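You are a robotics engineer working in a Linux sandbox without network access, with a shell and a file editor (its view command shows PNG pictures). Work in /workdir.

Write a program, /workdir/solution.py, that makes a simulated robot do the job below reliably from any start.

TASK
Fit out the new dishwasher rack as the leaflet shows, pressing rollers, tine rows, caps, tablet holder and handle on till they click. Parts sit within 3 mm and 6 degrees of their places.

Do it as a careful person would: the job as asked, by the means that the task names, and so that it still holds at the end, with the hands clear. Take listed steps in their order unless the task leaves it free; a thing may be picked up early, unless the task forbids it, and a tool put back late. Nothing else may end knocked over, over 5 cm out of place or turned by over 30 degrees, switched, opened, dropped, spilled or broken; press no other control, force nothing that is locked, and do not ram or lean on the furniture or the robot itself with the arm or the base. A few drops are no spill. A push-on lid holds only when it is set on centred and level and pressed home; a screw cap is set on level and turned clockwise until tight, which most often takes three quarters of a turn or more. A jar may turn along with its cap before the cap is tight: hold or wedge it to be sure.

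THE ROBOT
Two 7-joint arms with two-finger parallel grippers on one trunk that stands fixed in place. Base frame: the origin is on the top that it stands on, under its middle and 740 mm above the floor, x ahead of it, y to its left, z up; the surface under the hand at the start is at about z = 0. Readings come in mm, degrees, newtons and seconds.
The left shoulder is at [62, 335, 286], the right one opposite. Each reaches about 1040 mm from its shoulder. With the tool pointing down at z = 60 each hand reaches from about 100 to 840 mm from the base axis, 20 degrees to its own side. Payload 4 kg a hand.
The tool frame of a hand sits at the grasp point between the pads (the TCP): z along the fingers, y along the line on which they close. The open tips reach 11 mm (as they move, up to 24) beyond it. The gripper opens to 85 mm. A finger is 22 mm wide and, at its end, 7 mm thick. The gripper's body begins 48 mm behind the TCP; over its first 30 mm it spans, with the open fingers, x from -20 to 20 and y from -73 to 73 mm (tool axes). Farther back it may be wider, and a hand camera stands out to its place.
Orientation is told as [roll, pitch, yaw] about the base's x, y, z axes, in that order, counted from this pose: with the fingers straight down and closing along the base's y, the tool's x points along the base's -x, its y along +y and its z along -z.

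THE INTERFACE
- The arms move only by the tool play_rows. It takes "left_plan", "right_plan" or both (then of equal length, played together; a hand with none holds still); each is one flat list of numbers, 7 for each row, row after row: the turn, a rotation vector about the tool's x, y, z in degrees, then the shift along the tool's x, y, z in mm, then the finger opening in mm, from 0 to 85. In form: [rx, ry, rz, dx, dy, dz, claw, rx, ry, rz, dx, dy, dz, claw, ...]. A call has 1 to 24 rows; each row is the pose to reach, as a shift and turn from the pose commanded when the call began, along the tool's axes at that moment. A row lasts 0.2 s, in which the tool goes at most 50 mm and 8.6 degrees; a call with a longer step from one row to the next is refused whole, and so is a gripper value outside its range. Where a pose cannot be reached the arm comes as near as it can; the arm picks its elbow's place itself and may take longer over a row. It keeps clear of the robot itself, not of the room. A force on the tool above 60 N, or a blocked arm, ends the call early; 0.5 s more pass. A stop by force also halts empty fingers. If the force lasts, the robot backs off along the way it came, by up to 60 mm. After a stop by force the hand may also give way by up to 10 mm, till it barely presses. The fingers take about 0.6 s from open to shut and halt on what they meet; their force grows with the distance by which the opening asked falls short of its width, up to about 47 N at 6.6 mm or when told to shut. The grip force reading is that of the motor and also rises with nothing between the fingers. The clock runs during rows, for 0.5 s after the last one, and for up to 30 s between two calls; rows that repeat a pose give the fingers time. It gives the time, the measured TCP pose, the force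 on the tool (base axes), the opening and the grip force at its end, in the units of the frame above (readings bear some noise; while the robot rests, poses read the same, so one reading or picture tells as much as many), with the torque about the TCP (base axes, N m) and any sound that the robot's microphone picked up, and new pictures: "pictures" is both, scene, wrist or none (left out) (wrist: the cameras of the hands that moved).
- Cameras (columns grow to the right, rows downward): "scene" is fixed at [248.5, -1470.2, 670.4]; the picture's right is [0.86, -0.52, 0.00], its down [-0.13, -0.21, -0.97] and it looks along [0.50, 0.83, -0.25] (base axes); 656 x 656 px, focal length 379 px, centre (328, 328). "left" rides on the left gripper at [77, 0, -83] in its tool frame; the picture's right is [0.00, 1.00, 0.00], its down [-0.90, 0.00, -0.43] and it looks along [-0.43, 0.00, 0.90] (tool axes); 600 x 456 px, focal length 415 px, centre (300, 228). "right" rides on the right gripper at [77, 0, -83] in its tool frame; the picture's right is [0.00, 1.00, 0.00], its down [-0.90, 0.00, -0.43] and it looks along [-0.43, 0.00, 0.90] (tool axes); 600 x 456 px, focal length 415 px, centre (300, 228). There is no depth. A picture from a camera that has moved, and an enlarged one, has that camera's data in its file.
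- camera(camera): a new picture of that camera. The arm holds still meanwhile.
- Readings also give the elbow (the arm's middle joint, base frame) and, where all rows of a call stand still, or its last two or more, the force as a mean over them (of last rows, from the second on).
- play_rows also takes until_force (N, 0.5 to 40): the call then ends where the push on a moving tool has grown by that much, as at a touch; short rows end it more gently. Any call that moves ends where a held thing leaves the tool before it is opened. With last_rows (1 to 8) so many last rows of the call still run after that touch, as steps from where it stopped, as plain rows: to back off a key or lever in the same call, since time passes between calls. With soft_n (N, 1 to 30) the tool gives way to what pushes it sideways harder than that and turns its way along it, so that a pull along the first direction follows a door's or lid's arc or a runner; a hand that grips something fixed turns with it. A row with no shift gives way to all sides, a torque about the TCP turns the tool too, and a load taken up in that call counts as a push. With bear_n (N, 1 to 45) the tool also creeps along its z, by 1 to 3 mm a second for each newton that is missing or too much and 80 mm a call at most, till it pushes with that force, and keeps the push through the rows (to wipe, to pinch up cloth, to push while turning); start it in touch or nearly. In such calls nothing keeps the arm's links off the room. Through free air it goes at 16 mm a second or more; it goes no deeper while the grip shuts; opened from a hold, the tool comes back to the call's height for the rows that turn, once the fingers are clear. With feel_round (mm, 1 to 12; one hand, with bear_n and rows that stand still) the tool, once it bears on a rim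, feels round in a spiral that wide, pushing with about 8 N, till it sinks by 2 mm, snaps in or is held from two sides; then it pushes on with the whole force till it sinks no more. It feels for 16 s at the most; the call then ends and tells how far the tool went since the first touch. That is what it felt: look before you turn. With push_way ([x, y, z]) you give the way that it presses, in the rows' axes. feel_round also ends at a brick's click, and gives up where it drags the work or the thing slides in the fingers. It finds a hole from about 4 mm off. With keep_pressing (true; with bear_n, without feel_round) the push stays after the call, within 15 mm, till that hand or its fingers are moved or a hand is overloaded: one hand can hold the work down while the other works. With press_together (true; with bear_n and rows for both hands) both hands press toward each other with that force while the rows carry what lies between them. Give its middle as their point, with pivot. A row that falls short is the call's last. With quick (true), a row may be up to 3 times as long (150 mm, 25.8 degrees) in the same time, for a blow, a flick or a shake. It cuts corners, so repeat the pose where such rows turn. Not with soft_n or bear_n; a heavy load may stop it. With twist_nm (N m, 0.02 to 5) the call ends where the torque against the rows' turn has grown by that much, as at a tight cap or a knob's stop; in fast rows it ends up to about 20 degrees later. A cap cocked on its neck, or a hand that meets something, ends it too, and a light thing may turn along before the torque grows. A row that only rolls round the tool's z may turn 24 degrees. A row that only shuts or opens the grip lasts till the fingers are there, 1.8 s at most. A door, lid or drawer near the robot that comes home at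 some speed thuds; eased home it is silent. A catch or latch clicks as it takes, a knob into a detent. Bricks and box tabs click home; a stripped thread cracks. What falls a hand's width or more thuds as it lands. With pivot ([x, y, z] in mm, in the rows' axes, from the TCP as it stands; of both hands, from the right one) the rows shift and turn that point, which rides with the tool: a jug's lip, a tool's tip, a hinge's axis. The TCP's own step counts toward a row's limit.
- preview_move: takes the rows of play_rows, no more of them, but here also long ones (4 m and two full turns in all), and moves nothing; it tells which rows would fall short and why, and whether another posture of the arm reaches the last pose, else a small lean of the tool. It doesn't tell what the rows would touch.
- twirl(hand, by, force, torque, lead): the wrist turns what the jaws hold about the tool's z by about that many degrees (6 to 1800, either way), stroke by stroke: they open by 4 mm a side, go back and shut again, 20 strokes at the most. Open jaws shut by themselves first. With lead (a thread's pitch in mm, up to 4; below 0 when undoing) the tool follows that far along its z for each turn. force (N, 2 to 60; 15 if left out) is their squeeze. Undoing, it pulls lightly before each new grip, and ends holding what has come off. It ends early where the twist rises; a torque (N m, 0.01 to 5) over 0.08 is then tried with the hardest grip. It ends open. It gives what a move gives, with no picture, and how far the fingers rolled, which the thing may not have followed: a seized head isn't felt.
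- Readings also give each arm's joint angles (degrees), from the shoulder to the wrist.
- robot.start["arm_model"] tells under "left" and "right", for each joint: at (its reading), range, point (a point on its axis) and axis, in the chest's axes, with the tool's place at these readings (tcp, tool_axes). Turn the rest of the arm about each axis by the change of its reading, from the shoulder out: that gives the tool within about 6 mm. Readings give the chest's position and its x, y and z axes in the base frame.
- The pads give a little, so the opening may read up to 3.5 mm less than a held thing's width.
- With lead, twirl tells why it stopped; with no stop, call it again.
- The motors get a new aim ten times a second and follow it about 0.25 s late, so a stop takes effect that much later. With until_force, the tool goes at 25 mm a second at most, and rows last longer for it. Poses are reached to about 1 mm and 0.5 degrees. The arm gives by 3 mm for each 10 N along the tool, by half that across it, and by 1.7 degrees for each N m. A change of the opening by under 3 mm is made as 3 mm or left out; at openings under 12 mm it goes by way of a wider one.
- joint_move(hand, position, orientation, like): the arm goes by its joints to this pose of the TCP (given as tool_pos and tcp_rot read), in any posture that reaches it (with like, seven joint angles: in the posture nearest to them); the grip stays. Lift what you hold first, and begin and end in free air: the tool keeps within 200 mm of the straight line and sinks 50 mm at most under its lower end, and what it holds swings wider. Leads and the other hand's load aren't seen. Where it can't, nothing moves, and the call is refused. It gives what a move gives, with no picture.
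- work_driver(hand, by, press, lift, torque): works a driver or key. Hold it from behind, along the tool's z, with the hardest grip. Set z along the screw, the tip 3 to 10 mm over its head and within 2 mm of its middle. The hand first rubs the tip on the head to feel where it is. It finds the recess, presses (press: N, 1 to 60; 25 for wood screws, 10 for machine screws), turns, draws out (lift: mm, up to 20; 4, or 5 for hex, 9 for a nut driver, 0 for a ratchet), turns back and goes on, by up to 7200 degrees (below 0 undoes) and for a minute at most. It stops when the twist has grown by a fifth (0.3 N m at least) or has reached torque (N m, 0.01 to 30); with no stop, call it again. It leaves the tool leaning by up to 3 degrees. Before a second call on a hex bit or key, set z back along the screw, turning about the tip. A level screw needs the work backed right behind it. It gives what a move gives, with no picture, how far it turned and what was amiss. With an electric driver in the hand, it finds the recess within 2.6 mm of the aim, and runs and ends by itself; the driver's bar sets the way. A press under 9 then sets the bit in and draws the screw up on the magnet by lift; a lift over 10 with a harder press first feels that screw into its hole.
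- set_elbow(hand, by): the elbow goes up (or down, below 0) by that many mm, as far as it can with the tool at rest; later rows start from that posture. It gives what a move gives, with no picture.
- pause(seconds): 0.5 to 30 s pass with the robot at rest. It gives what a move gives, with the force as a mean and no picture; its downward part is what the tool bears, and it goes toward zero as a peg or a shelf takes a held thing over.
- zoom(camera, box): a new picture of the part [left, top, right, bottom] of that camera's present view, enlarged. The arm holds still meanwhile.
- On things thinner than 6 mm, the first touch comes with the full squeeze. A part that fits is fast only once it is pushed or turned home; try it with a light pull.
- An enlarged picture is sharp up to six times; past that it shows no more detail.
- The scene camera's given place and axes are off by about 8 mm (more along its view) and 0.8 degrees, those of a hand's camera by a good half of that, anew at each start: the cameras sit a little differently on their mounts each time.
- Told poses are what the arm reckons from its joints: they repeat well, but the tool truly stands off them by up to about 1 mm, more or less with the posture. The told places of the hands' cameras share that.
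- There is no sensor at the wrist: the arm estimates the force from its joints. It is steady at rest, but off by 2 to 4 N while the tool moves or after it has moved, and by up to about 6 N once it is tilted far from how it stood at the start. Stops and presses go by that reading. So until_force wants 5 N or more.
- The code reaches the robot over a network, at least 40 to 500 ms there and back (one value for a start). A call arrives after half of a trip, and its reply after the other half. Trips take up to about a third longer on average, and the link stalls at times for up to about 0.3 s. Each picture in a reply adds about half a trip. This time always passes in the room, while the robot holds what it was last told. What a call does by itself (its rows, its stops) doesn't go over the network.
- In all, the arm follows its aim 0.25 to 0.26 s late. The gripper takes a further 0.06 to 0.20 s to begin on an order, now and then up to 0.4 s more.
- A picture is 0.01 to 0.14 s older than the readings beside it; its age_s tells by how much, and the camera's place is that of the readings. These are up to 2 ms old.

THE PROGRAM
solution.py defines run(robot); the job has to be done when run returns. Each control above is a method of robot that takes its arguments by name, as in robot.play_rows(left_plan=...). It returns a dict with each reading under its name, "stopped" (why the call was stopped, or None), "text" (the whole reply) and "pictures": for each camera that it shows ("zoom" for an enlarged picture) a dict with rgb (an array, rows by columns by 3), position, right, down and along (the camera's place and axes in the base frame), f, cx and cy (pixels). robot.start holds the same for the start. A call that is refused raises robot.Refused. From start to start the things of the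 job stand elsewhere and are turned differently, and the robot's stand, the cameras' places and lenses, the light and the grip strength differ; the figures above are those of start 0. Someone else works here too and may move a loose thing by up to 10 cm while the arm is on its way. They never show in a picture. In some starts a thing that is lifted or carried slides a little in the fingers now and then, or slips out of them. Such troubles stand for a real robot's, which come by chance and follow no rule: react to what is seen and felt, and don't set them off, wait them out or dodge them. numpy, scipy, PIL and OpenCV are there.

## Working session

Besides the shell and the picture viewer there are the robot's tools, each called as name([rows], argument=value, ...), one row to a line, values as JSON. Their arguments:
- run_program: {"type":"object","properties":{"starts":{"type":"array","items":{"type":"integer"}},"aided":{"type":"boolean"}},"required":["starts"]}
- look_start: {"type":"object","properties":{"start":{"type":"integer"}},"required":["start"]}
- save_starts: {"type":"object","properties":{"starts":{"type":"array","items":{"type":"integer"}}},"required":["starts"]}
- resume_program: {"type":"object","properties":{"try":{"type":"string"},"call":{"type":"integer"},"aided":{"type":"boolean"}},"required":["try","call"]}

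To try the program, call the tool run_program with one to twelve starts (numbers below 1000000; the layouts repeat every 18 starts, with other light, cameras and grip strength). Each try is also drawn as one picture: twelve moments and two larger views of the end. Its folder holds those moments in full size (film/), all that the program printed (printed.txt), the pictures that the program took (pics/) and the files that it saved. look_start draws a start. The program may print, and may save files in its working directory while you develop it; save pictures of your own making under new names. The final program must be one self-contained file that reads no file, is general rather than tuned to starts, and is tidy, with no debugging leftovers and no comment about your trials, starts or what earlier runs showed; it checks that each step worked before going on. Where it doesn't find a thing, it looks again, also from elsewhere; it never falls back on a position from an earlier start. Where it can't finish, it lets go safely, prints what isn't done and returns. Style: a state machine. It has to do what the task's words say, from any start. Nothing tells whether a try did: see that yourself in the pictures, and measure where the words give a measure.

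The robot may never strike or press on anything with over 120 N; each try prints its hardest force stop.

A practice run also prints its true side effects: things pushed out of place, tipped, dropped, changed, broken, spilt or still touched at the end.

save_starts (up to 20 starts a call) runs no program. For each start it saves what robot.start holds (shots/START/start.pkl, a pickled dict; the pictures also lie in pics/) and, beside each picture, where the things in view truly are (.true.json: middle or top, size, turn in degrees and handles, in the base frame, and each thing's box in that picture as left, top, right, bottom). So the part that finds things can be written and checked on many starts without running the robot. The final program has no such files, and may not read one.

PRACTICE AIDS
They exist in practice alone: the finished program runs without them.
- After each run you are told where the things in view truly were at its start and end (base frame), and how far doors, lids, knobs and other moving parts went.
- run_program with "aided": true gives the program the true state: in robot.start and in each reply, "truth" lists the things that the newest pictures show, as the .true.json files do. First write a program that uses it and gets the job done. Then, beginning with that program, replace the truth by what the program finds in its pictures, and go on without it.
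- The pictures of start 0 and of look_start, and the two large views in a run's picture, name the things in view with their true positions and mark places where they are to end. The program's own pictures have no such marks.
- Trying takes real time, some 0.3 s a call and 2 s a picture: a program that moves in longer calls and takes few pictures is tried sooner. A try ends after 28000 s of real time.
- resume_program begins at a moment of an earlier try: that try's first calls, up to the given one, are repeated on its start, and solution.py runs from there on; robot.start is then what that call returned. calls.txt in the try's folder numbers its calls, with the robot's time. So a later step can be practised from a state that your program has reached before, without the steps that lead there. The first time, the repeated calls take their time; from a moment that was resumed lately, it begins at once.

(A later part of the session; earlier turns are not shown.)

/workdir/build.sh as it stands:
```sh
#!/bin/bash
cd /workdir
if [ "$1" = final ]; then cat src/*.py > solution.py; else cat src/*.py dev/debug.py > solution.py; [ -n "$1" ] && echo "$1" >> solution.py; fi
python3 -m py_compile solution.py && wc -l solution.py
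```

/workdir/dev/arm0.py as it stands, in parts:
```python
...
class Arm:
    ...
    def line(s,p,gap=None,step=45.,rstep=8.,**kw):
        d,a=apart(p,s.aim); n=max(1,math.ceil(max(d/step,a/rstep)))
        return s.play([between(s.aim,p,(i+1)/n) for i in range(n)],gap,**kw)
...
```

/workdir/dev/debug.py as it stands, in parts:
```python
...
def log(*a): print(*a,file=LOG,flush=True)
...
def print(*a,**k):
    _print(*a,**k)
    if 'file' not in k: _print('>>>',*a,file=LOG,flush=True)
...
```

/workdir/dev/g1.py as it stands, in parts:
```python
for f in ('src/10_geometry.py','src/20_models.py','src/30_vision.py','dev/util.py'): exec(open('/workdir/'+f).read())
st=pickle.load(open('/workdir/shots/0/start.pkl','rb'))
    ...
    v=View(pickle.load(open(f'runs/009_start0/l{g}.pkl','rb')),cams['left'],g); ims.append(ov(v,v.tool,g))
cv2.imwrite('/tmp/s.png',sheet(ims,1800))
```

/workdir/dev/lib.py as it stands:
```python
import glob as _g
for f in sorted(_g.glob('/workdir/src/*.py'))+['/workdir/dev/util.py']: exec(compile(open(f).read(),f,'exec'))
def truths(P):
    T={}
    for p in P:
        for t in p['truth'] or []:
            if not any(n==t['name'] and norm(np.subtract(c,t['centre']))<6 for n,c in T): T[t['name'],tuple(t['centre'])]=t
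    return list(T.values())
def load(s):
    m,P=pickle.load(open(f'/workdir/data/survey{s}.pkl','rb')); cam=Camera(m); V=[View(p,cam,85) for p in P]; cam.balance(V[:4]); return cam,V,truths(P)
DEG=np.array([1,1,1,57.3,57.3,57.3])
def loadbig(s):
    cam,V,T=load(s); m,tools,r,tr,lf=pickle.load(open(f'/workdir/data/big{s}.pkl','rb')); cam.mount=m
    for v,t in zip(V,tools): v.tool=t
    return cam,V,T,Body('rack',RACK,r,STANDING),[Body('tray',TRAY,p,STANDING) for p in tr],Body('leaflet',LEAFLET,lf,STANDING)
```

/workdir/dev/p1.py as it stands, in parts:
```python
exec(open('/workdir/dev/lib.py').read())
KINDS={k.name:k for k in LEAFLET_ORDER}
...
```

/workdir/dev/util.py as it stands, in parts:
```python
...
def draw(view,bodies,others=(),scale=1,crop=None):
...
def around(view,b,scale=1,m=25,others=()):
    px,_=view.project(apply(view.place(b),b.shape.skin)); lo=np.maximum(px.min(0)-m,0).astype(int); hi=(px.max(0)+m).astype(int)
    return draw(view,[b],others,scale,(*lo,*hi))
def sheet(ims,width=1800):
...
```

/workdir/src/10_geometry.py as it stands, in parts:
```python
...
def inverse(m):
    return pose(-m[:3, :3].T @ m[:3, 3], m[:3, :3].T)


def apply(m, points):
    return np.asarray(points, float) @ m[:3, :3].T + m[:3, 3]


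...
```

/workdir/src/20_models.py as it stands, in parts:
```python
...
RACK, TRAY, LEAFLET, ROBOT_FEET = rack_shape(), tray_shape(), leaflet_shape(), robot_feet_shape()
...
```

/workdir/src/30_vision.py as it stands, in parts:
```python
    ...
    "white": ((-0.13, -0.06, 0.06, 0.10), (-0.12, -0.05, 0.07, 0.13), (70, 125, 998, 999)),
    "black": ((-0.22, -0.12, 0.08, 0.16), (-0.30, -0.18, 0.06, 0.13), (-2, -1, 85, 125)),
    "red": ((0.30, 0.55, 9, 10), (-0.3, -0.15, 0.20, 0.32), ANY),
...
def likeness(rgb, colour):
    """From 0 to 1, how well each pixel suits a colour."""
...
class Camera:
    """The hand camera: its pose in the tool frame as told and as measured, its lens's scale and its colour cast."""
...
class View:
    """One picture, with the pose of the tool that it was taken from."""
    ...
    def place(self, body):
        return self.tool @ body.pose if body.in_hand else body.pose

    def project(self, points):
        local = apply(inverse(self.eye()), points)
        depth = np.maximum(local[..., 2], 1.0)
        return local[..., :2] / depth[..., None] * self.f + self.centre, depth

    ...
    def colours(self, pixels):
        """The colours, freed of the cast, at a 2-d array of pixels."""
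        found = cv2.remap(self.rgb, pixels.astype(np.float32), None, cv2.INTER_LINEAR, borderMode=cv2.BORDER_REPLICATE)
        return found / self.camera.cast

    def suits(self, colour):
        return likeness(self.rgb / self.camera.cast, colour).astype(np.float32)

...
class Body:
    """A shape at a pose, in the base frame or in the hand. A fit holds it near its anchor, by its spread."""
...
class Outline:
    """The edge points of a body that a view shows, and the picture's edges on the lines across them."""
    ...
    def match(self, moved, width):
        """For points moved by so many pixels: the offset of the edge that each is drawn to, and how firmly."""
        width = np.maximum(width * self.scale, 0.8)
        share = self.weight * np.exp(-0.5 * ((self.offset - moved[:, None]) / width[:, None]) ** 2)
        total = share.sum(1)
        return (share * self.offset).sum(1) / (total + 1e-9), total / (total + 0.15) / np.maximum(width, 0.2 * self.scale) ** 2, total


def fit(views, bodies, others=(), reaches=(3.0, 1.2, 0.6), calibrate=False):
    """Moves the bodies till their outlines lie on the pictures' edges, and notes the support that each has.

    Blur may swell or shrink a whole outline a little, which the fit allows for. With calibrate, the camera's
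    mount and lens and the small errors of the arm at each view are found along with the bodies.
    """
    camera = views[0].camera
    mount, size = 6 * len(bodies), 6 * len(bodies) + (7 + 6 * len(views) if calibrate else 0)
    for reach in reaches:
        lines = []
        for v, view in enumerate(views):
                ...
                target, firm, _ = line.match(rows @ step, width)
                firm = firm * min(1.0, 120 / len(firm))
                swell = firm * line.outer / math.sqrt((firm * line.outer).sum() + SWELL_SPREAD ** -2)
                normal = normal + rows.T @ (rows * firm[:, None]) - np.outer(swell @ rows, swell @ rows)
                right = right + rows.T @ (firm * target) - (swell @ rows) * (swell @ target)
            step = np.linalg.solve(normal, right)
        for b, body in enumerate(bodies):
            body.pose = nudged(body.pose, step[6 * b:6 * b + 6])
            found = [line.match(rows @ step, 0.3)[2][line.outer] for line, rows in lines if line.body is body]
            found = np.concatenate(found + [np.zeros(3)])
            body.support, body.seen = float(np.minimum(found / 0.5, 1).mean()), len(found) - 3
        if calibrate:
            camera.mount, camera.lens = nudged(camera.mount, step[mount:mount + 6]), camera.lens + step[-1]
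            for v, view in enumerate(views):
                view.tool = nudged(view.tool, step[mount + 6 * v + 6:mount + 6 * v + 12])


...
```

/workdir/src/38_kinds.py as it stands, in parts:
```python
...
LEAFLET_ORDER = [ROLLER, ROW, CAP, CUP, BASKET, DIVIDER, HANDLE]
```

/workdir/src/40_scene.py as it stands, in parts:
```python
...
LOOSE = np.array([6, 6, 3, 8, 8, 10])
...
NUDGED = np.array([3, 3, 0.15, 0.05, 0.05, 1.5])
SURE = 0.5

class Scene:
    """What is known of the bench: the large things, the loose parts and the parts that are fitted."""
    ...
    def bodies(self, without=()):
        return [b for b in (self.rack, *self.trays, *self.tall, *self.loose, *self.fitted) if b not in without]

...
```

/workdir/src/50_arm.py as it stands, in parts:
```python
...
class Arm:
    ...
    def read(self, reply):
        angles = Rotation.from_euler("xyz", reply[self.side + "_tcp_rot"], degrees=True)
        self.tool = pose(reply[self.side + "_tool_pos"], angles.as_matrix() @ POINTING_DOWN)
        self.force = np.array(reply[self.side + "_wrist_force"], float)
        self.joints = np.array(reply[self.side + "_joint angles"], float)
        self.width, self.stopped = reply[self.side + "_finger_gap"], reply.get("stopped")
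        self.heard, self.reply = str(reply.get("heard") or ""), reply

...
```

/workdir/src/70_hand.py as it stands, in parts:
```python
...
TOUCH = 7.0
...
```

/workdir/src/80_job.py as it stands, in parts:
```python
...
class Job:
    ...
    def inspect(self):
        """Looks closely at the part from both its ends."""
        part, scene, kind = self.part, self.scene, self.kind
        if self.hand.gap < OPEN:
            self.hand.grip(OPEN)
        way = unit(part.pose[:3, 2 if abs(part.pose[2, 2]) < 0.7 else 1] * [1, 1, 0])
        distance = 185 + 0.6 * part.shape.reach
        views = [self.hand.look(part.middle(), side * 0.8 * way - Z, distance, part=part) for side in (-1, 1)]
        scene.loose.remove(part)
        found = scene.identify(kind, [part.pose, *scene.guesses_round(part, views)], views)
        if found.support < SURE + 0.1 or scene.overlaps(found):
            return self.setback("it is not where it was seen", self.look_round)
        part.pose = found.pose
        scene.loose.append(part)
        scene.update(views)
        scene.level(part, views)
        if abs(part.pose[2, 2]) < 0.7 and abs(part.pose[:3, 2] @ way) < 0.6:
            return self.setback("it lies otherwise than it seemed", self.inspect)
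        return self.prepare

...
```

```bash
cd /workdir && cat pics/* 2>/dev/null | head -0; cat runs/014_start0/pics/020_left.json; cat >> dev/lib.py <<'E'
KINDS={k.name:k for k in LEAFLET_ORDER}
BIG={'rack':RACK,'tray':TRAY,'robot':ROBOT_FEET,'leaflet':LEAFLET}
def body(l):
    if l is None: return None
    n,p,h=l; k=KINDS.get(n); return Body(k or n,k.shape if k else BIG[n],p,LOOSE,h)
class Run:
    def __init__(s,name):
        s.dir=sorted(_g.glob(f'/workdir/runs/{name}*'))[-1]; s.R=pickle.load(open(s.dir+'/rec.pkl','rb'))
        s.files=sorted(_g.glob(s.dir+'/pics/*_left.png'),key=lambda f:int(f.split('/')[-1].split('_')[0]))[1:]
        ns=[int(l.split('#')[1].split()[0]) for l in open(s.dir+'/log.txt') if l.strip().endswith('camera')]
        s.file=dict(zip(ns,s.files[-len(ns):]))
    def rec(s,n): return [r for r in s.R if any(v[0]==n for v in r['views'])][0]
    def load(s,r):
        if isinstance(r,int): r=s.rec(r)
        c=Camera(r['cam'][0]); c.mount,c.lens,c.cast=r['cam'][1:]
        V=[]
        for n,gap,tool in r['views']:
            f=s.file[n]; j=json.load(open(f[:-3]+'json')); j['rgb']=cv2.imread(f)[...,::-1]
            v=View(j,c,gap); v.tool=tool; v.n=n; V.append(v)
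        big=[body(b) for b in r['big']]; S=Scene(big[0],[b for b in big if b.kind=='tray'],big[-1]); S.loose=[body(b) for b in r['loose']]; S.fitted=[body(b) for b in r['fitted']]
        for b in S.fitted: b.seat=inverse(S.rack.pose)@b.pose
        part=body(r['part'])
        for b in S.loose+S.fitted:
            if part and b.kind is part.kind and np.allclose(b.pose,part.pose): part=b
        return V,S,part,body(r['held'])
E
cat > dev/show.py <<'E'
exec(open('/workdir/dev/lib.py').read())
run=Run(sys.argv[1]); ims=[]; mode=sys.argv[2]
for n in map(int,sys.argv[3:]):
    V,S,part,held=run.load(n); v=[v for v in V if v.n==n][0]
    tgt=held if held and run.rec(n)['state'] not in('grasp','release','verify','inspect') else part
    if mode=='full': im=draw(v,[b for b in [S.rack,*S.loose,*S.fitted]+([tgt] if tgt and tgt not in S.loose+S.fitted else [])])
    elif mode=='raw': im=draw(v,[])
    elif mode=='rawpart':
        px,_=v.project(apply(v.place(tgt),tgt.shape.skin)); lo=np.maximum(px.min(0)-30,0).astype(int); hi=(px.max(0)+30).astype(int); im=draw(v,[],(),3,(*lo,*hi))
    else: im=around(v,tgt,3,30,[b for b in S.bodies(S.trays) if b is not part])
    im=np.ascontiguousarray(im); cv2.putText(im,str(n),(5,18),0,.6,(255,255,255),2); ims.append(im)
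cv2.imwrite('/tmp/s.png',sheet(ims,1800))
E
python3 dev/show.py 014 part 20 22 29 31
```

```text
{"position": [563.9, 504.7, 368.2], "right": [0.5535, -0.8281, 0.089], "down": [-0.7824, -0.4804, 0.3963], "along": [-0.2854, -0.2889, -0.9138], "f": 415.2, "cx": 300.0, "cy": 228.0, "age_s": 0.029}
```

View /tmp/s.png

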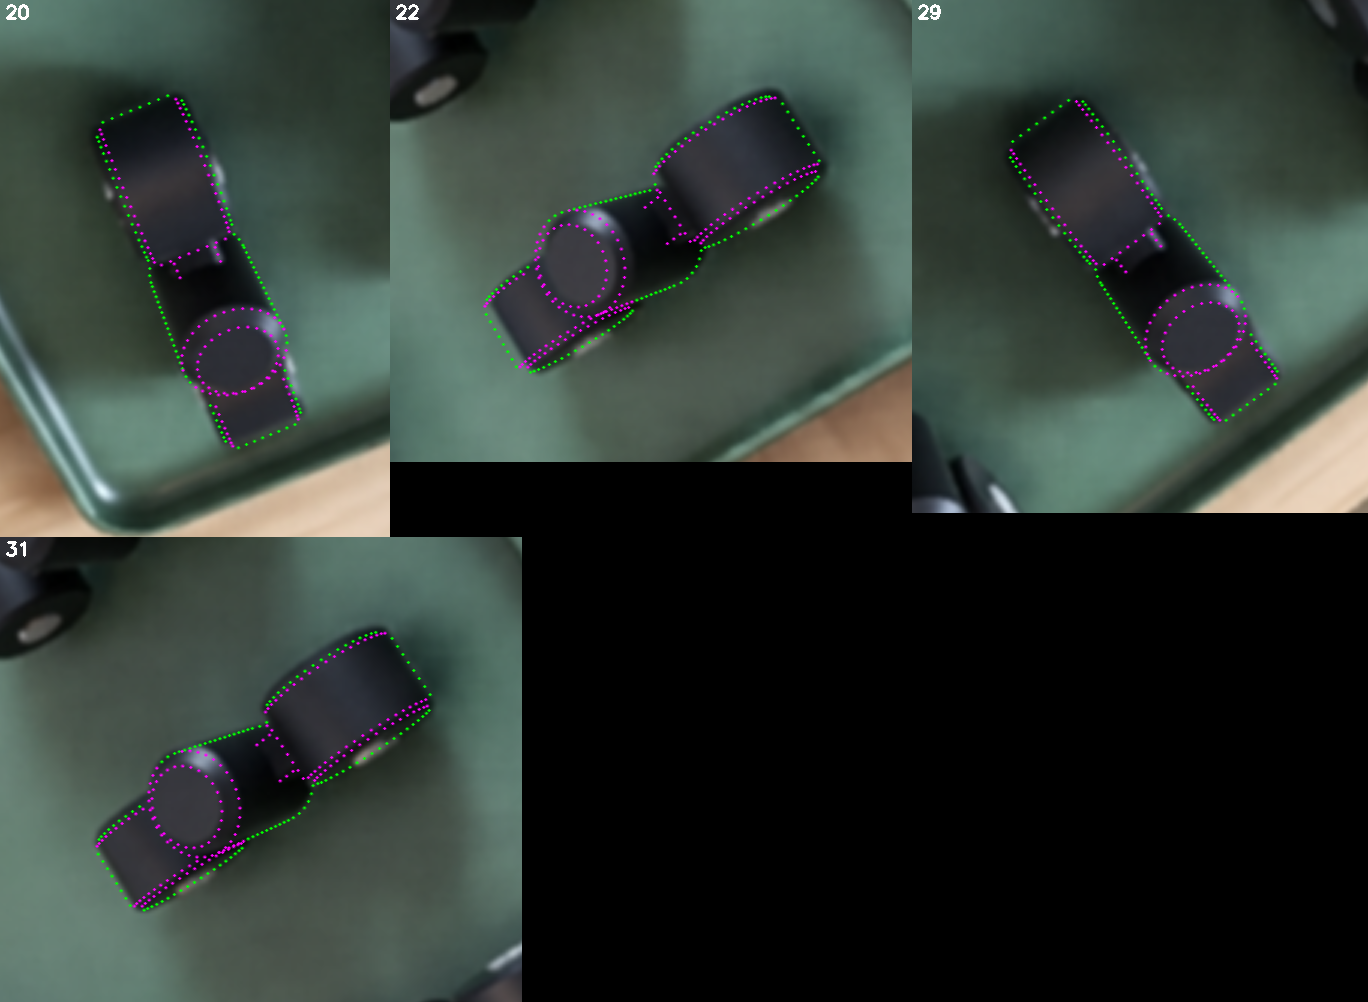

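```bash
cd /workdir && python3 - <<'E'
s=open('src/30_vision.py').read()
s=s.replace('"black": ((-0.22, -0.12, 0.08, 0.16), (-0.30, -0.18, 0.06, 0.13)','"black": ((-0.18, -0.08, 0.08, 0.16), (-0.34, -0.22, 0.03, 0.11)')
s=s.replace('''            found = [line.match(rows @ step, 0.3)[2][line.outer] for line, rows in lines if line.body is body]
''','''            found = [line.backing(rows @ step) for line, rows in lines if line.body is body]
''')
s=s.replace('''            body.support, body.seen = float(np.minimum(found / 0.5, 1).mean()), len(found) - 3
''','''            body.support, body.seen = float(found.mean()), len(found) - 3
''')
s=s.replace('''

def fit(views''','''
    def backing(self, moved):
        """For each point of the outer outline, from 0 to 1, how plainly an edge lies there."""
        options = [np.minimum(self.match(moved + swell, 0.35)[2][self.outer] / 0.5, 1) for swell in (-0.5, 0, 0.5)]
        return max(options, key=np.sum)


def fit(views''')
open('src/30_vision.py','w').write(s)
s=open('src/80_job.py').read()
s=s.replace('found.support < SURE + 0.1','found.support < SURE')
open('src/80_job.py','w').write(s)
E
sed -i 's/^SURE = 0.5/SURE = 0.42/' src/40_scene.py; ./build.sh STOP=0
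```

```text
1871 solution.py
```

run_program(starts=[0,2], aided=true)

```text
start 0: the program ran to its end; ended at 537 s after 276 calls; force stops 0; side effects: rk roller2 is still touched; picture: runs/015_start0/film.png
truly, at the start (base frame, mm): wire rack frame middle [461.0, 394.0, 44.0], turned 46.0 degrees; cutlery holder middle [663.0, 529.0, 35.0], turned 45.0 degrees; cutlery divider middle [722.0, 589.0, 45.0], turned 45.0 degrees; tine row middle [371.0, -10.0, 30.0], turned 45.0 degrees; tine row middle [334.0, 26.0, 30.0], turned 45.0 degrees; tine row middle [298.0, 63.0, 30.0], turned 45.0 degrees; tine row middle [260.0, 126.0, 12.0], turned -124.0 degrees; rack handle middle [167.0, 130.0, 13.0], turned -143.0 degrees; roller clip middle [764.0, 410.0, 21.0], turned 45.0 degrees; roller clip middle [802.0, 449.0, 21.0], turned 45.0 degrees; roller clip middle [841.0, 488.0, 21.0], turned 45.0 degrees; roller clip middle [945.0, 568.0, 9.0], turned -127.0 degrees; prong cap middle [435.0, 118.0, 11.0], turned 173.0 degrees; prong cap middle [298.0, 260.0, 11.0], turned -29.0 degrees; prong cap middle [447.0, 68.0, 11.0], turned -172.0 degrees; prong cap middle [522.0, 96.0, 7.0], turned -4.0 degrees
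truly, at the end (base frame, mm): wire rack frame middle [461.0, 394.0, 44.0], turned 46.0 degrees; cutlery holder middle [663.0, 529.0, 35.0], turned 45.0 degrees; cutlery divider middle [722.0, 589.0, 45.0], turned 45.0 degrees; tine row middle [371.0, -10.0, 30.0], turned 45.0 degrees; tine row middle [334.0, 26.0, 30.0], turned 45.0 degrees; tine row middle [298.0, 63.0, 30.0], turned 45.0 degrees; tine row middle [260.0, 126.0, 12.0], turned -124.0 degrees; rack handle middle [167.0, 130.0, 13.0], turned -143.0 degrees; roller clip middle [401.0, 241.0, 19.0], turned 47.0 degrees; roller clip middle [515.0, 177.0, 9.0], turned -35.0 degrees; roller clip middle [541.0, 235.0, 17.0], turned 57.0 degrees; roller clip middle [594.0, 298.0, 17.0], turned -94.0 degrees; prong cap middle [435.0, 118.0, 11.0], turned 173.0 degrees; prong cap middle [447.0, 68.0, 11.0], turned -172.0 degrees; prong cap middle [522.0, 96.0, 7.0], turned -4.0 degrees; prong cap middle [317.0, 202.0, 11.0], turned 153.0 degrees
fitted a roller clip
roller clip: it has moved
roller clip: it has moved
roller clip: it is not where it was seen
roller clip: it slipped out
roller clip: looked for it again
roller clip: it has moved
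roller clip: it has moved
roller clip: it is not where it was seen
roller clip: it is not where it was seen
roller clip: it is not where it was seen
Traceback (most recent call last):
  File "solution.py", line 1855, in run
    state=state()
  File "solution.py", line 1669, in grasp
    self.scene.loose.remove(part)
    ~~~~~~~~~~~~~~~~~~~~~~~^^^^^^
ValueError: list.remove(x): x not in list

start 2: the program ran to its end; ended at 375 s after 179 calls; force stops 0; side effects: none; picture: runs/015_start2/film.png
truly, at the start (base frame, mm): wire rack frame middle [485.0, 359.0, 44.0], turned 44.0 degrees; cutlery holder middle [663.0, 529.0, 35.0], turned 45.0 degrees; cutlery divider middle [723.0, 588.0, 45.0], turned 45.0 degrees; tine row middle [364.0, -16.0, 30.0], turned 42.0 degrees; tine row middle [329.0, 23.0, 30.0], turned 42.0 degrees; tine row middle [295.0, 61.0, 30.0], turned 42.0 degrees; tine row middle [260.0, 100.0, 30.0], turned 42.0 degrees; rack handle middle [199.0, 131.0, 15.0], turned 42.0 degrees; roller clip middle [764.0, 410.0, 21.0], turned 45.0 degrees; roller clip middle [803.0, 449.0, 21.0], turned 45.0 degrees; roller clip middle [841.0, 488.0, 21.0], turned 45.0 degrees; roller clip middle [925.0, 597.0, 9.0], turned -96.0 degrees; prong cap middle [446.0, 64.0, 14.0], turned 42.0 degrees; prong cap middle [445.0, 106.0, 11.0], turned -60.0 degrees; prong cap middle [409.0, 147.0, 11.0], turned -63.0 degrees; prong cap middle [366.0, 151.0, 11.0], turned -99.0 degrees
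truly, at the end (base frame, mm): wire rack frame middle [485.0, 359.0, 44.0], turned 44.0 degrees; cutlery holder middle [663.0, 529.0, 35.0], turned 45.0 degrees; cutlery divider middle [723.0, 588.0, 45.0], turned 45.0 degrees; tine row middle [364.0, -16.0, 30.0], turned 42.0 degrees; tine row middle [329.0, 23.0, 30.0], turned 42.0 degrees; tine row middle [295.0, 61.0, 30.0], turned 42.0 degrees; tine row middle [260.0, 100.0, 30.0], turned 42.0 degrees; rack handle middle [199.0, 131.0, 15.0], turned 42.0 degrees; roller clip middle [421.0, 208.0, 19.0], turned 44.0 degrees; roller clip middle [810.0, 455.0, 21.0], turned 36.0 degrees; roller clip middle [841.0, 488.0, 21.0], turned 45.0 degrees; roller clip middle [633.0, 742.0, 17.0], turned 150.0 degrees; parts tray middle [757.0, 537.0, 6.0], turned 45.0 degrees; tea towel middle [931.0, 837.0, 12.0], its own corners [[934.0, 638.0, 1.0], [1092.0, 823.0, 1.0], [930.0, 1018.0, 1.0], [768.0, 851.0, 1.0]], 48% lying open; leaflet middle [298.0, 551.0, 133.0], turned 43.0 degrees
fitted a roller clip
roller clip: it has moved
roller clip: it has moved
roller clip: it has moved
roller clip: it is not where it was seen
roller clip: it is not where it was seen
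roller clip: it is not where it was seen
roller clip: it is not where it was seen
roller clip: it has moved
roller clip: it has moved
roller clip: it has moved
roller clip: it has moved
Traceback (most recent call last):
  File "solution.py", line 1855, in run
    state=state()
  File "solution.py", line 1654, in grasp
    return self.setback("it has moved", self.inspect)
           ~~~~~~~~~~~~^^^^^^^^^^^^^^^^^^^^^^^^^^^^^^
  File "solution.py", line 1561, in setback
    raise Stuck(f"too many setbacks with a {self.kind.name}")
<run_path>.Stuck: too many setbacks with a roller clip
```

```bash
cd /workdir && grep -v "fit tried" runs/015_start0/log.txt | sed -n '22,135p' | sed "s/{'left_mean force.*//" | cut -c1-170
```

```text
   cam [ 2.2  1.7  0.1  0.   0.4 -0.3] 1.0015501867351464 [('rack', 0.89), ('tray', 0.89), ('tray', 0.77), ('obot', 0.0), ('flet', 0.8), ('clip', 0.8), ('clip', 0.65), ('
== choose  #18 t=37 cpu=11
== inspect  #18 t=37 cpu=11
    #19 play  n=12 p[727.2 425.5 119.1] F[ 0.1  1.6 -2.3] w85.2/0 
    #20 camera
    #21 play  n=22 p[754.2 355.9 109.9] F[-1.6  1.5 -0.3] w85.2/0 
    #22 camera
      fit update roller clip sup 0.37 n247 d[ 0.7  0.2 -0.5  0.9 -0.8  0.2] at[802.2 449.   20.8] 
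      fit update roller clip sup 0.36 n248 d[ 0.6 -0.6 -0.9 -1.7 -0.1 -0.9] at[841.  487.9  20.9] 
      fit update roller clip sup 0.45 n231 d[-0.1  0.1 -0.   0.   0.1  0. ] at[763.6 410.4  20.7] 
      fit level roller clip sup 0.42 n229 d[ 0.1 -0.1  0.1 -0.1 -0.3 -0.2] at[763.6 410.3  20.7] 
      fit level roller clip sup 0.40 n228 d[-0.2 -0.1  0.2  0.  -0.   0.8] at[763.4 410.2  20.6] 
   truth roller clip [-0.6  0.2 -0.4] 0 mine 0 [4.0, 37.0]
== prepare  #22 t=52 cpu=12
   plan S0.3 h1 15d/0>14d/0 g76,76 part-in-tool [ 0.   0.  11.1] pick [761.4 408.1  26.8] place [399.1 238.7  26. ]
== grasp  #22 t=52 cpu=14
    #23 play  n=22 p[761.4 407.9  87.3] F[-1.   0.7  0.5] w85.2/0 
    #24 camera
      fit grasp roller clip sup 0.45 n147 d[ 0.6  0.5 -0.1  0.4 -0.5 -0.7] at[763.8 410.5  20.5] 
    #25 play  n=1 p[761.4 407.7  87.2] F[-0.9  0.6  0.5] w76.3/0 
    #26 play {'until_force': 7.0} n=9 p[761.8 408.2  51.9] F[-0.9  1.5 -0.8] w76.3/0 
    #27 play {'until_force': 7.0} n=8 p[761.5 409.4  26. ] F[-1.5  2.  -0.1] w76.3/0 
    #28 play  n=2 p[762.  408.   27.1] F[-2.8  1.3 -0.7] w76.3/0 
    #29 play  n=2 p[762.1 408.7  26.2] F[-1.9  0.1 -0.3] w76.3/0 
    #30 play  n=2 p[761.9 408.4  26.7] F[ 2.8  2.2 -1.2] w76.3/0 
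    #31 play  n=1 p[761.9 408.3  27. ] F[ 2.8  2.1 -1. ] w67.9/46 
    #32 play {'until_force': 15.0} n=4 p[761.  408.1  41.8] F[ 0.6  2.3 -1.7] w67.9/46 
== carry  #32 t=72 cpu=14
    #33 play  n=14 p[398.8 239.3  93.5] F[ 1.7  0.2 -1.9] w67.9/46 
    #34 camera
      fit measure_held roller clip sup 0.50 n136 d[ 0.6  0.2 -0.3  0.1 -0.6 -0.1] at[-0.4  0.2  6.3] 
      fit measure_held roller clip sup 0.50 n138 d[ 0.5  0.2 -0.2  0.  -0.8 -0.1] at[-0.5  0.2  6.4] 
      fit follow_rack rack sup 0.68 n395 d[ 0.3  0.   0.2 -0.   0.  -0.1] at[462.1 393.9  44.2] 
== align  #34 t=75 cpu=14
    #35 play {'until_force': 7.0} n=11 p[400.1 238.7  43.6] F[-0.5 -0.5  0.5] w67.9/45 
    #36 camera
      fit measure_held roller clip sup 0.42 n136 d[-0.8 -0.   0.5  0.5  0.8  1.9] at[-1.5  0.1  6.9] 
      fit measure_held roller clip sup 0.42 n136 d[-0.6 -0.   0.3  0.3  0.9  1.6] at[-1.3  0.1  6.8] 
      fit follow_rack rack sup 0.56 n174 d[-0.2  0.   0.2 -0.1  0.  -0. ] at[461.9 394.   44.2] 
== insert  #36 t=78 cpu=14
    #37 play  n=2 p[399.5 239.   39.4] F[-0.6  1.7  0.4] w67.9/46 
    #38 play  n=2 p[399.2 238.3  38.4] F[-1.5  1.7 -1.1] w67.9/46 
    #39 play  n=2 p[399.2 238.1  39.4] F[-1.7 -0.5 -1.5] w67.9/45 
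    #40 play  n=2 p[398.6 239.1  39.1] F[-0.6  1.7 -1.2] w67.9/45 
    #41 play {'until_force': 7.0} n=12 p[399.2 238.7  27.1] F[-0.3 -0.6 -0.8] w67.9/46 {'stopped': "stopped in row 10 (left hand): the force on the tool changed by as muc
   off goal [ 0.2  0.1  1.  -0.1  0.1  0.2]
== press  #41 t=85 cpu=14
    #42 play  n=2 p[399.4 238.7  27. ] F[-0.6 -0.3  4.1] w67.9/46 
    #43 play  n=2 p[399.4 238.7  27. ] F[-1.7 -0.1  9.7] w67.9/46 
    #44 play  n=2 p[399.4 238.7  26.9] F[-2.5 -0.1 14.9] w67.9/46 
    #45 play  n=2 p[399.4 238.7  26.8] F[-3.4  0.  20.3] w67.9/46 
    #46 play  n=2 p[399.4 238.8  26.8] F[-3.8  0.  22.9] w67.9/46 
    #47 play  n=2 p[399.1 239.   24.5] F[-3.1  1.8 24.3] w67.9/46 {'heard': 'snap'}
    #48 play  n=2 p[399.1 239.   24.5] F[-0.6  1.1  2.9] w67.9/45 
   off goal [ 0.1  0.4 -1.6  0.1 -0.1  0.3]
== release  #48 t=92 cpu=14
    #49 play  n=1 p[398.9 239.1  23.8] F[-0.1  0.4  0.9] w76.1/0 
    #50 play  n=5 p[399.  238.6  48.8] F[-0.7  2.1 -0.6] w76.1/0 
    #51 play  n=3 p[399.1 239.7  83.9] F[-1.7  2.1 -0.9] w76.1/0 
== verify  #51 t=96 cpu=14
    #52 play  n=1 p[399.1 239.7  83.7] F[-1.7  2.1 -0.9] w85.2/0 
    #53 camera
      fit follow_rack rack sup 0.67 n623 d[ 0.3  0.3  0.1 -0.  -0.  -0.1] at[462.2 394.2  44.1] 
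      fit verify roller clip sup 0.42 n133 d[ 0.7  0.6 -0.3  0.9 -1.1  1.6] at[401.4 241.6  19.4] 
>>> fitted a roller clip
   truth roller clip [0.4 0.6 0.4] 0 mine 1 [3.0, 36.0]
== choose  #53 t=97 cpu=14
== inspect  #53 t=97 cpu=14
    #54 play  n=24 p[802.7 444.9  47.9] F[-1.3  1.6 -2. ] w85.2/0 
    #55 play  n=7 p[884.1 599.5  85.1] F[-1.4  2.5 -1.6] w85.2/0 
    #56 camera
    #57 play  n=16 p[880.9 542.1  86. ] F[-0.7  2.7 -1.6] w85.2/0 
    #58 camera
      fit update roller clip sup 0.57 n296 d[-0.  0.  0. -0. -0. -0.] at[945.  567.4   9. ] 
      fit level roller clip sup 0.56 n299 d[-0.  0. -0.  0.  0. -0.] at[945.  567.4   9. ] 
      fit level roller clip sup 0.57 n298 d[ 0.1  0.1  0.4  0.   0.  -0. ] at[945.1 567.5   8.9] 
   truth roller clip [ 0.1 -0.5 -0.1] 90 mine 90 [0.0, 17.0]
== prepare  #58 t=109 cpu=15
   plan r1:21.8 h3 44u/0>45u/0 g28,34 part-in-tool [-8.   0.  20.7] pick [915.9 578.2  29.2] place [594.9 270.2  28.8]
== grasp  #58 t=109 cpu=17
    #59 play  n=9 p[914.9 579.1  89.2] F[-1.   1.5 -0.9] w85.2/0 
    #60 camera
      fit grasp roller clip sup 0.79 n134 d[-0.2 -0.  -0.  -0.4  0.5 -0.1] at[944.9 567.4   8.7] 
    #61 play  n=1 p[914.9 578.9  89.4] F[-1.   1.6 -0.9] w28.1/0 
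    #62 play {'until_force': 7.0} n=9 p[916.3 577.9  54.2] F[-0.4  0.5 -1.1] w28.1/0 
    #63 play {'until_force': 7.0} n=8 p[915.6 578.8  29.1] F[-1.4  2.6  0.8] w28.1/0 
    #64 play  n=2 p[916.4 578.   29.2] F[-1.5  2.7 -0.7] w28.1/0 
    #65 play  n=2 p[915.2 578.6  29.3] F[-1.3  1.9 -2.1] w28.1/0 
    #66 play  n=2 p[916.3 578.1  29. ] F[-0.6  2.  -1.6] w28.1/0 
    #67 play  n=1 p[916.3 578.   29. ] F[-0.6  1.9 -1.6] w23.5/46 
    #68 play {'until_force': 15.0} n=4 p[916.4 578.5  45. ] F[ 0.9  1.  -2. ] w23.5/45 
== carry  #68 t=126 cpu=17
    #69 play  n=21 p[596.4 268.8  61.8] F[-0.6  2.  -1.2] w23.5/46 
    #70 camera
      fit measure_held roller clip sup 0.59 n124 d[ 0.4 -0.  -0.2  0.3  0.  -0.9] at[ 7.3  7.  35.6] 
      fit measure_held roller clip sup 0.59 n124 d[ 0.4  0.  -0.1  0.3  0.1 -1. ] at[ 7.2  7.  35.7] 
== set_down  #70 t=131 cpu=17
    #71 play {'until_force': 7.0} n=7 p[594.3 270.4  34.7] F[ 1.2  1.  -0.1] w23.5/46 
    #72 play {'until_force': 7.0} n=5 p[595.2 269.9  28.9] F[ 0.3  1.5 -0.8] w23.5/45 
    #73 play  n=1 p[594.8 270.   28.9] F[ 0.   1.8 -1. ] w34.3/0 
    #74 play  n=5 p[595.3 269.6  54.3] F[ 0.6  1.9 -2. ] w34.3/0 
    #75 play  n=3 p[595.4 270.2  89.3] F[-0.6  1.3 -1.6] w34.3/0 
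== inspect  #75 t=138 cpu=17
    #76 play  n=1 p[594.9 270.8  88.7] F[-0.5  2.2  0.4] w85.2/0 
    #77 play  n=14 p[575.  310.8 105.9] F[-0.3 -0.1  0. ] w85.2/0 
    #78 camera
    #79 play  n=23 p[620.7 255.4 103.5] F[-0.9 -1.1 -0.5] w85.2/0 
    #80 camera
      fit update roller clip sup 0.60 n300 d[-0.   0.   0.  -0.1 -0.1 -0. ] at[609.1 297.3   8.9] 
      fit level roller clip sup 0.59 n300 d[-0.  0. -0. -0. -0. -0.] at[609.1 297.3   8.9] 
      fit level roller clip sup 0.58 n302 d[-0.1 -0.   0.4 -0.   0.1 -0.1] at[609.  297.3   8.9] 
   truth roller clip [-1.  -0.7 -0.1] 90 mine 90 [0.0, 18.0]
== prepare  #80 t=148 cpu=18
   plan r0:9.9 h1 29d/0>59u/0 g76,76 part-in-tool [ 0.   0.  15.6] pick [606.7 299.6  22.3] place [758.9 442.   24.2]
```

```bash
cd /workdir && cat > dev/lg.sh <<'E'
#!/bin/bash
# usage: lg.sh run from to [all]
f=$(ls -d /workdir/runs/$1* | tail -1)/log.txt
awk -v a=$2 -v b=$3 '{ if (match($0,/#[0-9]+/)) n=substr($0,RSTART+1,RLENGTH-1)+0; if (n>=a && n<=b) print }' $f | { [ -z "$4" ] && grep -v "fit tried" || cat; } | sed "s/{'left_mean force.*//; s/{'until_force': \([0-9]*\).0}/u\1/; s/{'stopped': .stopped in row \([0-9]*\) (left hand): the force on the tool changed by as much[^'\"]*/TOUCH row \1/; s/ \+/ /g" | cut -c1-190
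E
chmod +x dev/lg.sh; dev/lg.sh 015_start0 81 215 | grep -v "camera\|update\|fit level" | grep -v "play n=[0-9]* .*w85"
```

```text
 fit grasp roller clip sup 0.54 n146 d[ 0.5 -0.2 0.2 -0.2 0.9 0.1] at[609.5 297.1 9.2] 
 #84 play n=1 p[607.1 298.8 81.9] F[-1.3 -0.6 -2. ] w76.3/0 
 #85 play u7 n=8 p[607.5 300.2 47.8] F[-2.1 0.6 -0.1] w76.3/0 
 #86 play u7 n=8 p[608. 299.6 22.5] F[-1.2 1. -2.5] w76.3/0 
 #87 play n=2 p[606.8 299.2 23. ] F[-2.1 -0.1 -0.6] w76.3/0 
 #88 play n=2 p[608.1 299.5 22.6] F[ 0. 2.1 -1.3] w76.3/0 
 #89 play n=2 p[606.6 299.2 22.8] F[ 0.2 2.5 -0.2] w76.3/0 
 #90 play n=1 p[606.7 299.4 23. ] F[ 0.2 2.4 -0.5] w67.9/46 
 #91 play u15 n=4 p[606.4 299.3 37.7] F[-0.5 1.4 -2.9] w67.9/46 
== carry #91 t=169 cpu=20
 #92 play n=21 p[759.9 441.3 59.5] F[-0.4 3. -0.8] w67.9/45 
 fit measure_held roller clip sup 0.40 n110 d[ 0.3 0.2 2. -0.3 2.1 0.3] at[ 3.9 0.3 14.8] 
 fit measure_held roller clip sup 0.39 n111 d[ 0.4 0.2 1. -0.4 0.9 0.4] at[ 4.2 0.2 14.1] 
== set_down #93 t=174 cpu=20
 #94 play u7 n=7 p[758.3 441.7 30.8] F[-1.9 1.9 -1.7] w67.9/45 
 #95 play u7 n=5 p[757.8 441.1 25. ] F[ 0.3 1.9 -0.6] w67.9/46 
 #96 play n=1 p[757.8 441.1 25. ] F[ 0.2 2. -0.4] w76.3/0 
 #97 play n=5 p[757.8 441. 50. ] F[-0.3 2.7 -2.3] w76.3/0 
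 #98 play n=3 p[757.9 441.2 84.6] F[-0.9 3.1 -3.9] w76.3/0 
== inspect #98 t=182 cpu=20
 truth roller clip [-0.4 -0.4 -0.4] 0 mine 0 [4.0, 37.0]
== prepare #103 t=190 cpu=21
 plan S5.7 h2 7d/0>7d/0 g33,33 part-in-tool [ 2.5 0. 22.5] pick [764.4 452.2 53.7] place [307.2 334.1 52.7]
== grasp #103 t=190 cpu=22
 fit grasp roller clip sup 0.39 n145 d[ 0.6 0.7 0.1 1. -0.7 -1.2] at[765. 453. 20.6] 
>>> roller clip: it has moved
== inspect #106 t=200 cpu=22
 truth roller clip [-0.4 -0.5 -0.3] 0 mine 0 [4.0, 37.0]
== prepare #111 t=212 cpu=23
 plan S5.7 h2 7d/0>7d/0 g33,33 part-in-tool [ 2.5 0. 22.5] pick [764.3 452.1 53.8] place [307.2 334.1 52.7]
== grasp #111 t=212 cpu=23
 fit grasp roller clip sup 0.38 n145 d[ 0.4 0.6 0. 0.5 -0.6 0.1] at[764.8 452.9 20.8] 
>>> roller clip: it has moved
== inspect #113 t=218 cpu=23
 truth roller clip [ 2. -2.1 6.1] 0 mine 154 [4.0, 37.0]
== prepare #118 t=231 cpu=24
 plan r2:13.3 h0 18u/0>7d/0 g25,25 part-in-tool [ 0. 0. 15.] pick [764.3 452.6 38.2] place [611.6 297.6 27.8]
== grasp #118 t=231 cpu=26
 fit grasp roller clip sup 0.53 n121 d[ 0.2 0.2 -0. 0.2 1. 0.2] at[766.9 451.3 27. ] 
 #121 play n=1 p[764.8 453. 98. ] F[-0.2 1. -0.2] w24.5/0 
 #122 play u7 n=8 p[763.7 453.2 62.9] F[-1.5 2. -1.4] w24.5/0 
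 #123 play u7 n=8 p[764.8 452.4 37.6] F[-0.9 0.4 -0.6] w24.5/0 
 #124 play n=2 p[764.1 452.4 38.8] F[ 0.6 2.7 -0.1] w24.5/0 
 #125 play n=2 p[763.9 452.7 37.4] F[ 0.5 2.2 -1.9] w24.5/0 
 #126 play n=2 p[764.2 453.5 37.9] F[ 0.4 1.4 -1.1] w24.5/0 
 #127 play n=1 p[765.2 453.1 38.2] F[-1.4 1.5 -0.3] w16.8/31 
 #128 play u15 n=4 p[764.8 453. 54.1] F[-0.6 -0.5 -1.3] w16.8/32 
== carry #128 t=249 cpu=26
 #129 play n=7 p[610.7 298. 62.4] F[-0.9 3.3 -1.6] w16.8/32 
 fit measure_held roller clip sup 0.50 n80 d[-4.2 -0.3 3.7 0.4 0.2 1.2] at[-4.7 -0.4 15.2] 
== set_down #130 t=251 cpu=27
 #131 play u7 n=7 p[616.3 298. 41.2] F[-3. 0.9 0.4] w16.8/32 TOUCH row 7's line, as far along as the tool got", 'stopped in row 7 (left hand)': "the force on the tool changed by as much as w
 #132 play u7 n=8 p[616.3 298.1 41.2] F[-2. 1. 0.5] w16.8/32 TOUCH row 5's line, as far along as the tool got", 'stopped in row 5 (left hand)': "the force on the tool changed by as much as w
 #133 play n=1 p[616.3 298.1 41.1] F[-1.9 0.8 0.1] w24.7/0 
 #134 play n=5 p[616. 298. 66.5] F[-1.3 0.9 -2.9] w24.7/0 
 #135 play n=3 p[616.2 298.1 101.1] F[ 0.7 1.9 -1.4] w24.7/0 
== inspect #135 t=259 cpu=27
 #136 play n=1 p[616.2 298.1 100.8] F[ 0.7 1.9 -1.4] w84.7/0 
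 #137 play n=24 p[574.8 322.5 108. ] F[ 0.8 1.1 -1.1] w84.7/0 
 #138 play n=14 p[554.8 263.2 107.3] F[-2.2 1.9 -0.7] w84.7/0 
 #140 play n=24 p[577.5 366.1 91.3] F[ 1.4 3. -1.2] w84.7/0 
 #141 play n=13 p[646.5 318.4 122.7] F[ 0.8 2.4 -0.4] w84.7/0 
>>> roller clip: it is not where it was seen
 truth roller clip [0.6 0.4 9.7] 0 mine 180 [0.0, 33.0]
== look_round #142 t=278 cpu=27
 #143 play n=1 p[646.5 318.3 122.9] F[ 0.8 2.4 -0.5] w84.7/0 
 #144 play n=10 p[621. 361.2 245.1] F[ 2.4 0.4 -2.3] w84.7/0 
 #146 play n=8 p[548.8 287.8 246.2] F[ 1. 1.8 -0.9] w84.7/0 
== choose #147 t=284 cpu=27
== inspect #147 t=284 cpu=27
 #148 play n=23 p[780.5 499.3 103.5] F[-1. 2.1 -2.1] w84.7/0 
 #150 play n=19 p[825.1 466.6 122.4] F[-0.4 2. -0.5] w84.7/0 
 truth roller clip [ 0.2 -0.3 -0.2] 0 mine 0 [4.0, 37.0]
== prepare #151 t=294 cpu=28
 plan r0:5.4 h1 22d/0>22d/0 g76,76 part-in-tool [ 0. 0. 11.1] pick [838.2 484.7 26.5] place [534.6 210.6 22.2]
== grasp #151 t=294 cpu=28
 #152 play n=19 p[838.1 485.2 86.1] F[-0.8 1.3 0.4] w84.7/0 
 fit grasp roller clip sup 0.54 n125 d[ 0.4 0.5 -0.1 0.3 -0.4 0.2] at[841.5 488.1 20.7] 
 #154 play n=1 p[838.6 485. 86.2] F[-0.6 2.1 -0.6] w76.1/0 
 #155 play u7 n=8 p[838.3 484.7 51.4] F[-0.8 3.4 -0.1] w76.1/0 
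 #156 play u7 n=8 p[838.5 485.3 26. ] F[ 0. 1.1 -0.9] w76.1/0 
 #157 play n=2 p[838.4 485.2 26.6] F[-0.5 0.7 -1.5] w76.1/0 
 #158 play n=2 p[838.9 485. 25.9] F[-0.9 1.8 -2.5] w76.1/0 
 #159 play n=2 p[838.3 485.3 27.6] F[-0.8 1.1 -1.2] w76.1/0 
 #160 play n=1 p[838.2 485.3 27.5] F[-0.8 1.5 -1.3] w67.9/46 
 #161 play u15 n=4 p[838.3 484.6 41.9] F[-0.2 2.2 0.3] w67.9/45 
== carry #161 t=312 cpu=28
 #162 play n=14 p[535.4 209.8 57.3] F[ 0.6 2.1 -1.8] w67.9/46 
 fit measure_held roller clip sup 0.33 n138 d[ 0.1 0.4 0.3 -0.5 -1.2 1.1] at[-1.3 0.1 7.1] 
 fit measure_held roller clip sup 0.33 n138 d[ 0.1 0.4 0.3 -0.3 -1.3 1.2] at[-1.2 0.1 7. ] 
== lose #163 t=315 cpu=29
>>> roller clip: it slipped out
== search #164 t=316 cpu=29
>>> roller clip: looked for it again
== choose #173 t=331 cpu=30
== inspect #173 t=331 cpu=30
 truth roller clip [-0.2 -0.7 -0.5] 90 mine 90 [4.0, 22.0]
== prepare #178 t=344 cpu=31
 plan r1:17.0 h1 14d/0>15d/0 g76,76 part-in-tool [ 5. 0. 12.6] pick [819.6 466.3 26. ] place [611.7 295.5 21.8]
== grasp #178 t=344 cpu=32
 fit grasp roller clip sup 0.40 n154 d[ 0.7 0.8 0.3 -1.1 0.6 0.2] at[822.4 469.1 12.5] 
>>> roller clip: it has moved
== inspect #180 t=349 cpu=32
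 truth roller clip [-0.2 -0.6 -0.1] 90 mine 90 [4.0, 22.0]
== prepare #184 t=359 cpu=33
 plan r1:16.8 h1 15d/0>15d/0 g76,76 part-in-tool [ 2.5 0. 12.6] pick [817.9 464.7 25.7] place [613.4 293.8 21.2]
== grasp #184 t=359 cpu=34
 fit grasp roller clip sup 0.41 n154 d[ 0.6 0.5 0.2 -1.2 0.6 0.5] at[822.3 468.9 12.7] 
>>> roller clip: it has moved
== inspect #186 t=364 cpu=34
 truth roller clip [-0.2 -0.5 -0.4] 90 mine 90 [4.0, 22.0]
== prepare #190 t=374 cpu=35
 plan r1:17.0 h1 14d/0>15d/0 g76,76 part-in-tool [ 5. 0. 12.6] pick [819.7 466.5 26.1] place [611.7 295.5 21.8]
== grasp #190 t=374 cpu=37
 fit grasp roller clip sup 0.45 n154 d[ 0.6 0.3 0.3 -1.2 0.6 0.1] at[822.5 468.8 12.5] 
 #193 play n=1 p[819.9 466.6 85.6] F[-0.9 2.5 -1.9] w76.3/0 
 #194 play u7 n=8 p[820.7 467.5 51. ] F[-1.4 1.5 0.8] w76.3/0 
 #195 play u7 n=8 p[820. 467. 25.6] F[-1.6 1.9 0.6] w76.3/0 
 #196 play n=2 p[820.3 467. 26.4] F[ 0.5 2.5 -0.3] w76.3/0 
 #197 play n=2 p[820.3 467. 26.5] F[ 0.6 2.5 -0.3] w76.3/0 
 #198 play n=2 p[820.8 467.4 25.8] F[-0.1 1.4 -0.5] w76.3/0 
 #199 play n=1 p[820.6 467.5 25.8] F[-0.1 0.4 -1.1] w67.9/45 
 #200 play u15 n=4 p[821.2 466.8 41.1] F[-0.7 2. -0.9] w67.9/46 
== carry #200 t=392 cpu=37
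 #201 play n=16 p[611. 296.2 56. ] F[-0.6 2.1 -1.3] w67.9/46 
 fit measure_held roller clip sup 0.44 n130 d[ 0.4 0.1 -1.6 -1. 0.3 -0.5] at[ 1. 0.3 12.2] 
 fit measure_held roller clip sup 0.44 n130 d[ 0.1 0.1 -1.2 -0.6 0.2 -0.3] at[ 0.7 0.2 12.6] 
== set_down #202 t=396 cpu=37
 #203 play u7 n=7 p[612.1 296.6 51.8] F[-0.5 3. -1.3] w67.9/46 TOUCH row 3's line, as far along as the tool got", 'stopped in row 3 (left hand)': "the force on the tool changed by as much as
 #204 play u7 n=22 p[612.2 295.4 51.3] F[0.3 2.2 0.2] w67.9/46 TOUCH row 5's line, as far along as the tool got", 'stopped in row 5 (left hand)': "the force on the tool changed by as much as
 #205 play n=1 p[612.2 295.5 51.2] F[ 0.4 2.1 -0.2] w76.3/0 
 #206 play n=5 p[611.5 295.3 76.2] F[ 0. 2.6 -2. ] w76.3/0 
 #207 play n=3 p[612.3 296.2 111.3] F[-2.5 1.3 -0.5] w76.3/0 
== inspect #207 t=403 cpu=37
 truth roller clip [-0.3 -0.4 0.5] 67 mine 68 [16.0, 54.0]
== prepare #212 t=413 cpu=38
 plan r0:7.2 h1 38u/8>30d/0 g76,76 part-in-tool [ 2.5 0. 11.1] pick [609.1 300.5 40.9] place [535.2 211.2 22.8]
== grasp #212 t=413 cpu=40
 fit grasp roller clip sup 0.69 n156 d[-0.1 -0. -0. 0.7 0.8 -0.5] at[611.8 296.6 35.7] 
 #215 play n=1 p[611.9 303.1 100. ] F[-0.5 2.6 -0.3] w76.3/0 
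```

```bash
cd /workdir && cat > /tmp/t.py <<'E'
exec(open('/workdir/dev/lib.py').read())
run=Run('015_start0'); ims=[]
for n in (20,22,105,163,179,36):
    V,S,part,held=run.load(n); v=[v for v in V if v.n==n][0]
    b=held if n in(163,36) else part
    o=Outline(v,b,v.fingers,.6); m=o.outer
    k=np.arange(-5,6); line=o.pixels[m][:,None]+k[:,None]*o.normal[m][:,None]; c=v.colours(line)
    print(n,'cast',v.camera.cast,'own',likeness(c,'black').mean(0)); print('   rgb',[tuple(np.median(c[:,i],0).round().astype(int).tolist()) for i in (0,2,3,5,7,8,10)])
    i=np.abs(o.offset[m]).argmin(1); print('   off',np.percentile(o.offset[m,0],[10,25,50,75,90]),'w',np.percentile(o.weight[m,0],[10,25,50,75,90]))
    px,_=v.project(apply(v.place(b),b.shape.skin)); lo=np.maximum(px.min(0)-20,0).astype(int); hi=(px.max(0)+20).astype(int)
    a=v.rgb[lo[1]:hi[1],lo[0]:hi[0],::-1]*1.8; l=v.suits('black')[lo[1]:hi[1],lo[0]:hi[0],None].repeat(3,2)*255
    ims.append(cv2.resize(np.clip(np.hstack([a,l]),0,255).astype(np.uint8),None,fx=1.6,fy=1.6))
cv2.imwrite('/tmp/s.png',sheet(ims,1800))
E
python3 /tmp/t.py
```

```text
20 cast [0.98 0.99 1.04] own [0.63 0.58 0.55 0.53 0.48 0.35 0.22 0.06 0.02 0.   0.  ]
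   rgb [(37, 38, 42), (35, 38, 42), (37, 43, 44), (48, 51, 50), (51, 61, 53), (54, 67, 56), (54, 68, 56)]
   off [-1.76 -1.33 -0.69  1.74  2.59] w [0.09 0.1  0.67 0.89 0.98]
22 cast [0.98 0.99 1.04] own [0.66 0.62 0.53 0.41 0.28 0.15 0.05 0.01 0.   0.   0.  ]
   rgb [(39, 40, 42), (33, 35, 34), (34, 40, 38), (46, 57, 55), (70, 84, 73), (70, 85, 74), (70, 86, 75)]
   off [-4.12 -2.51 -0.98 -0.11  1.08] w [0.1  0.1  0.69 0.94 0.97]Traceback (most recent call last):
  File "/tmp/t.py", line 4, in <module>
    V,S,part,held=run.load(n); v=[v for v in V if v.n==n][0]
                  ~~~~~~~~^^^
  File "<string>", line 29, in load
  File "<string>", line 27, in rec
IndexError: list index out of range
```

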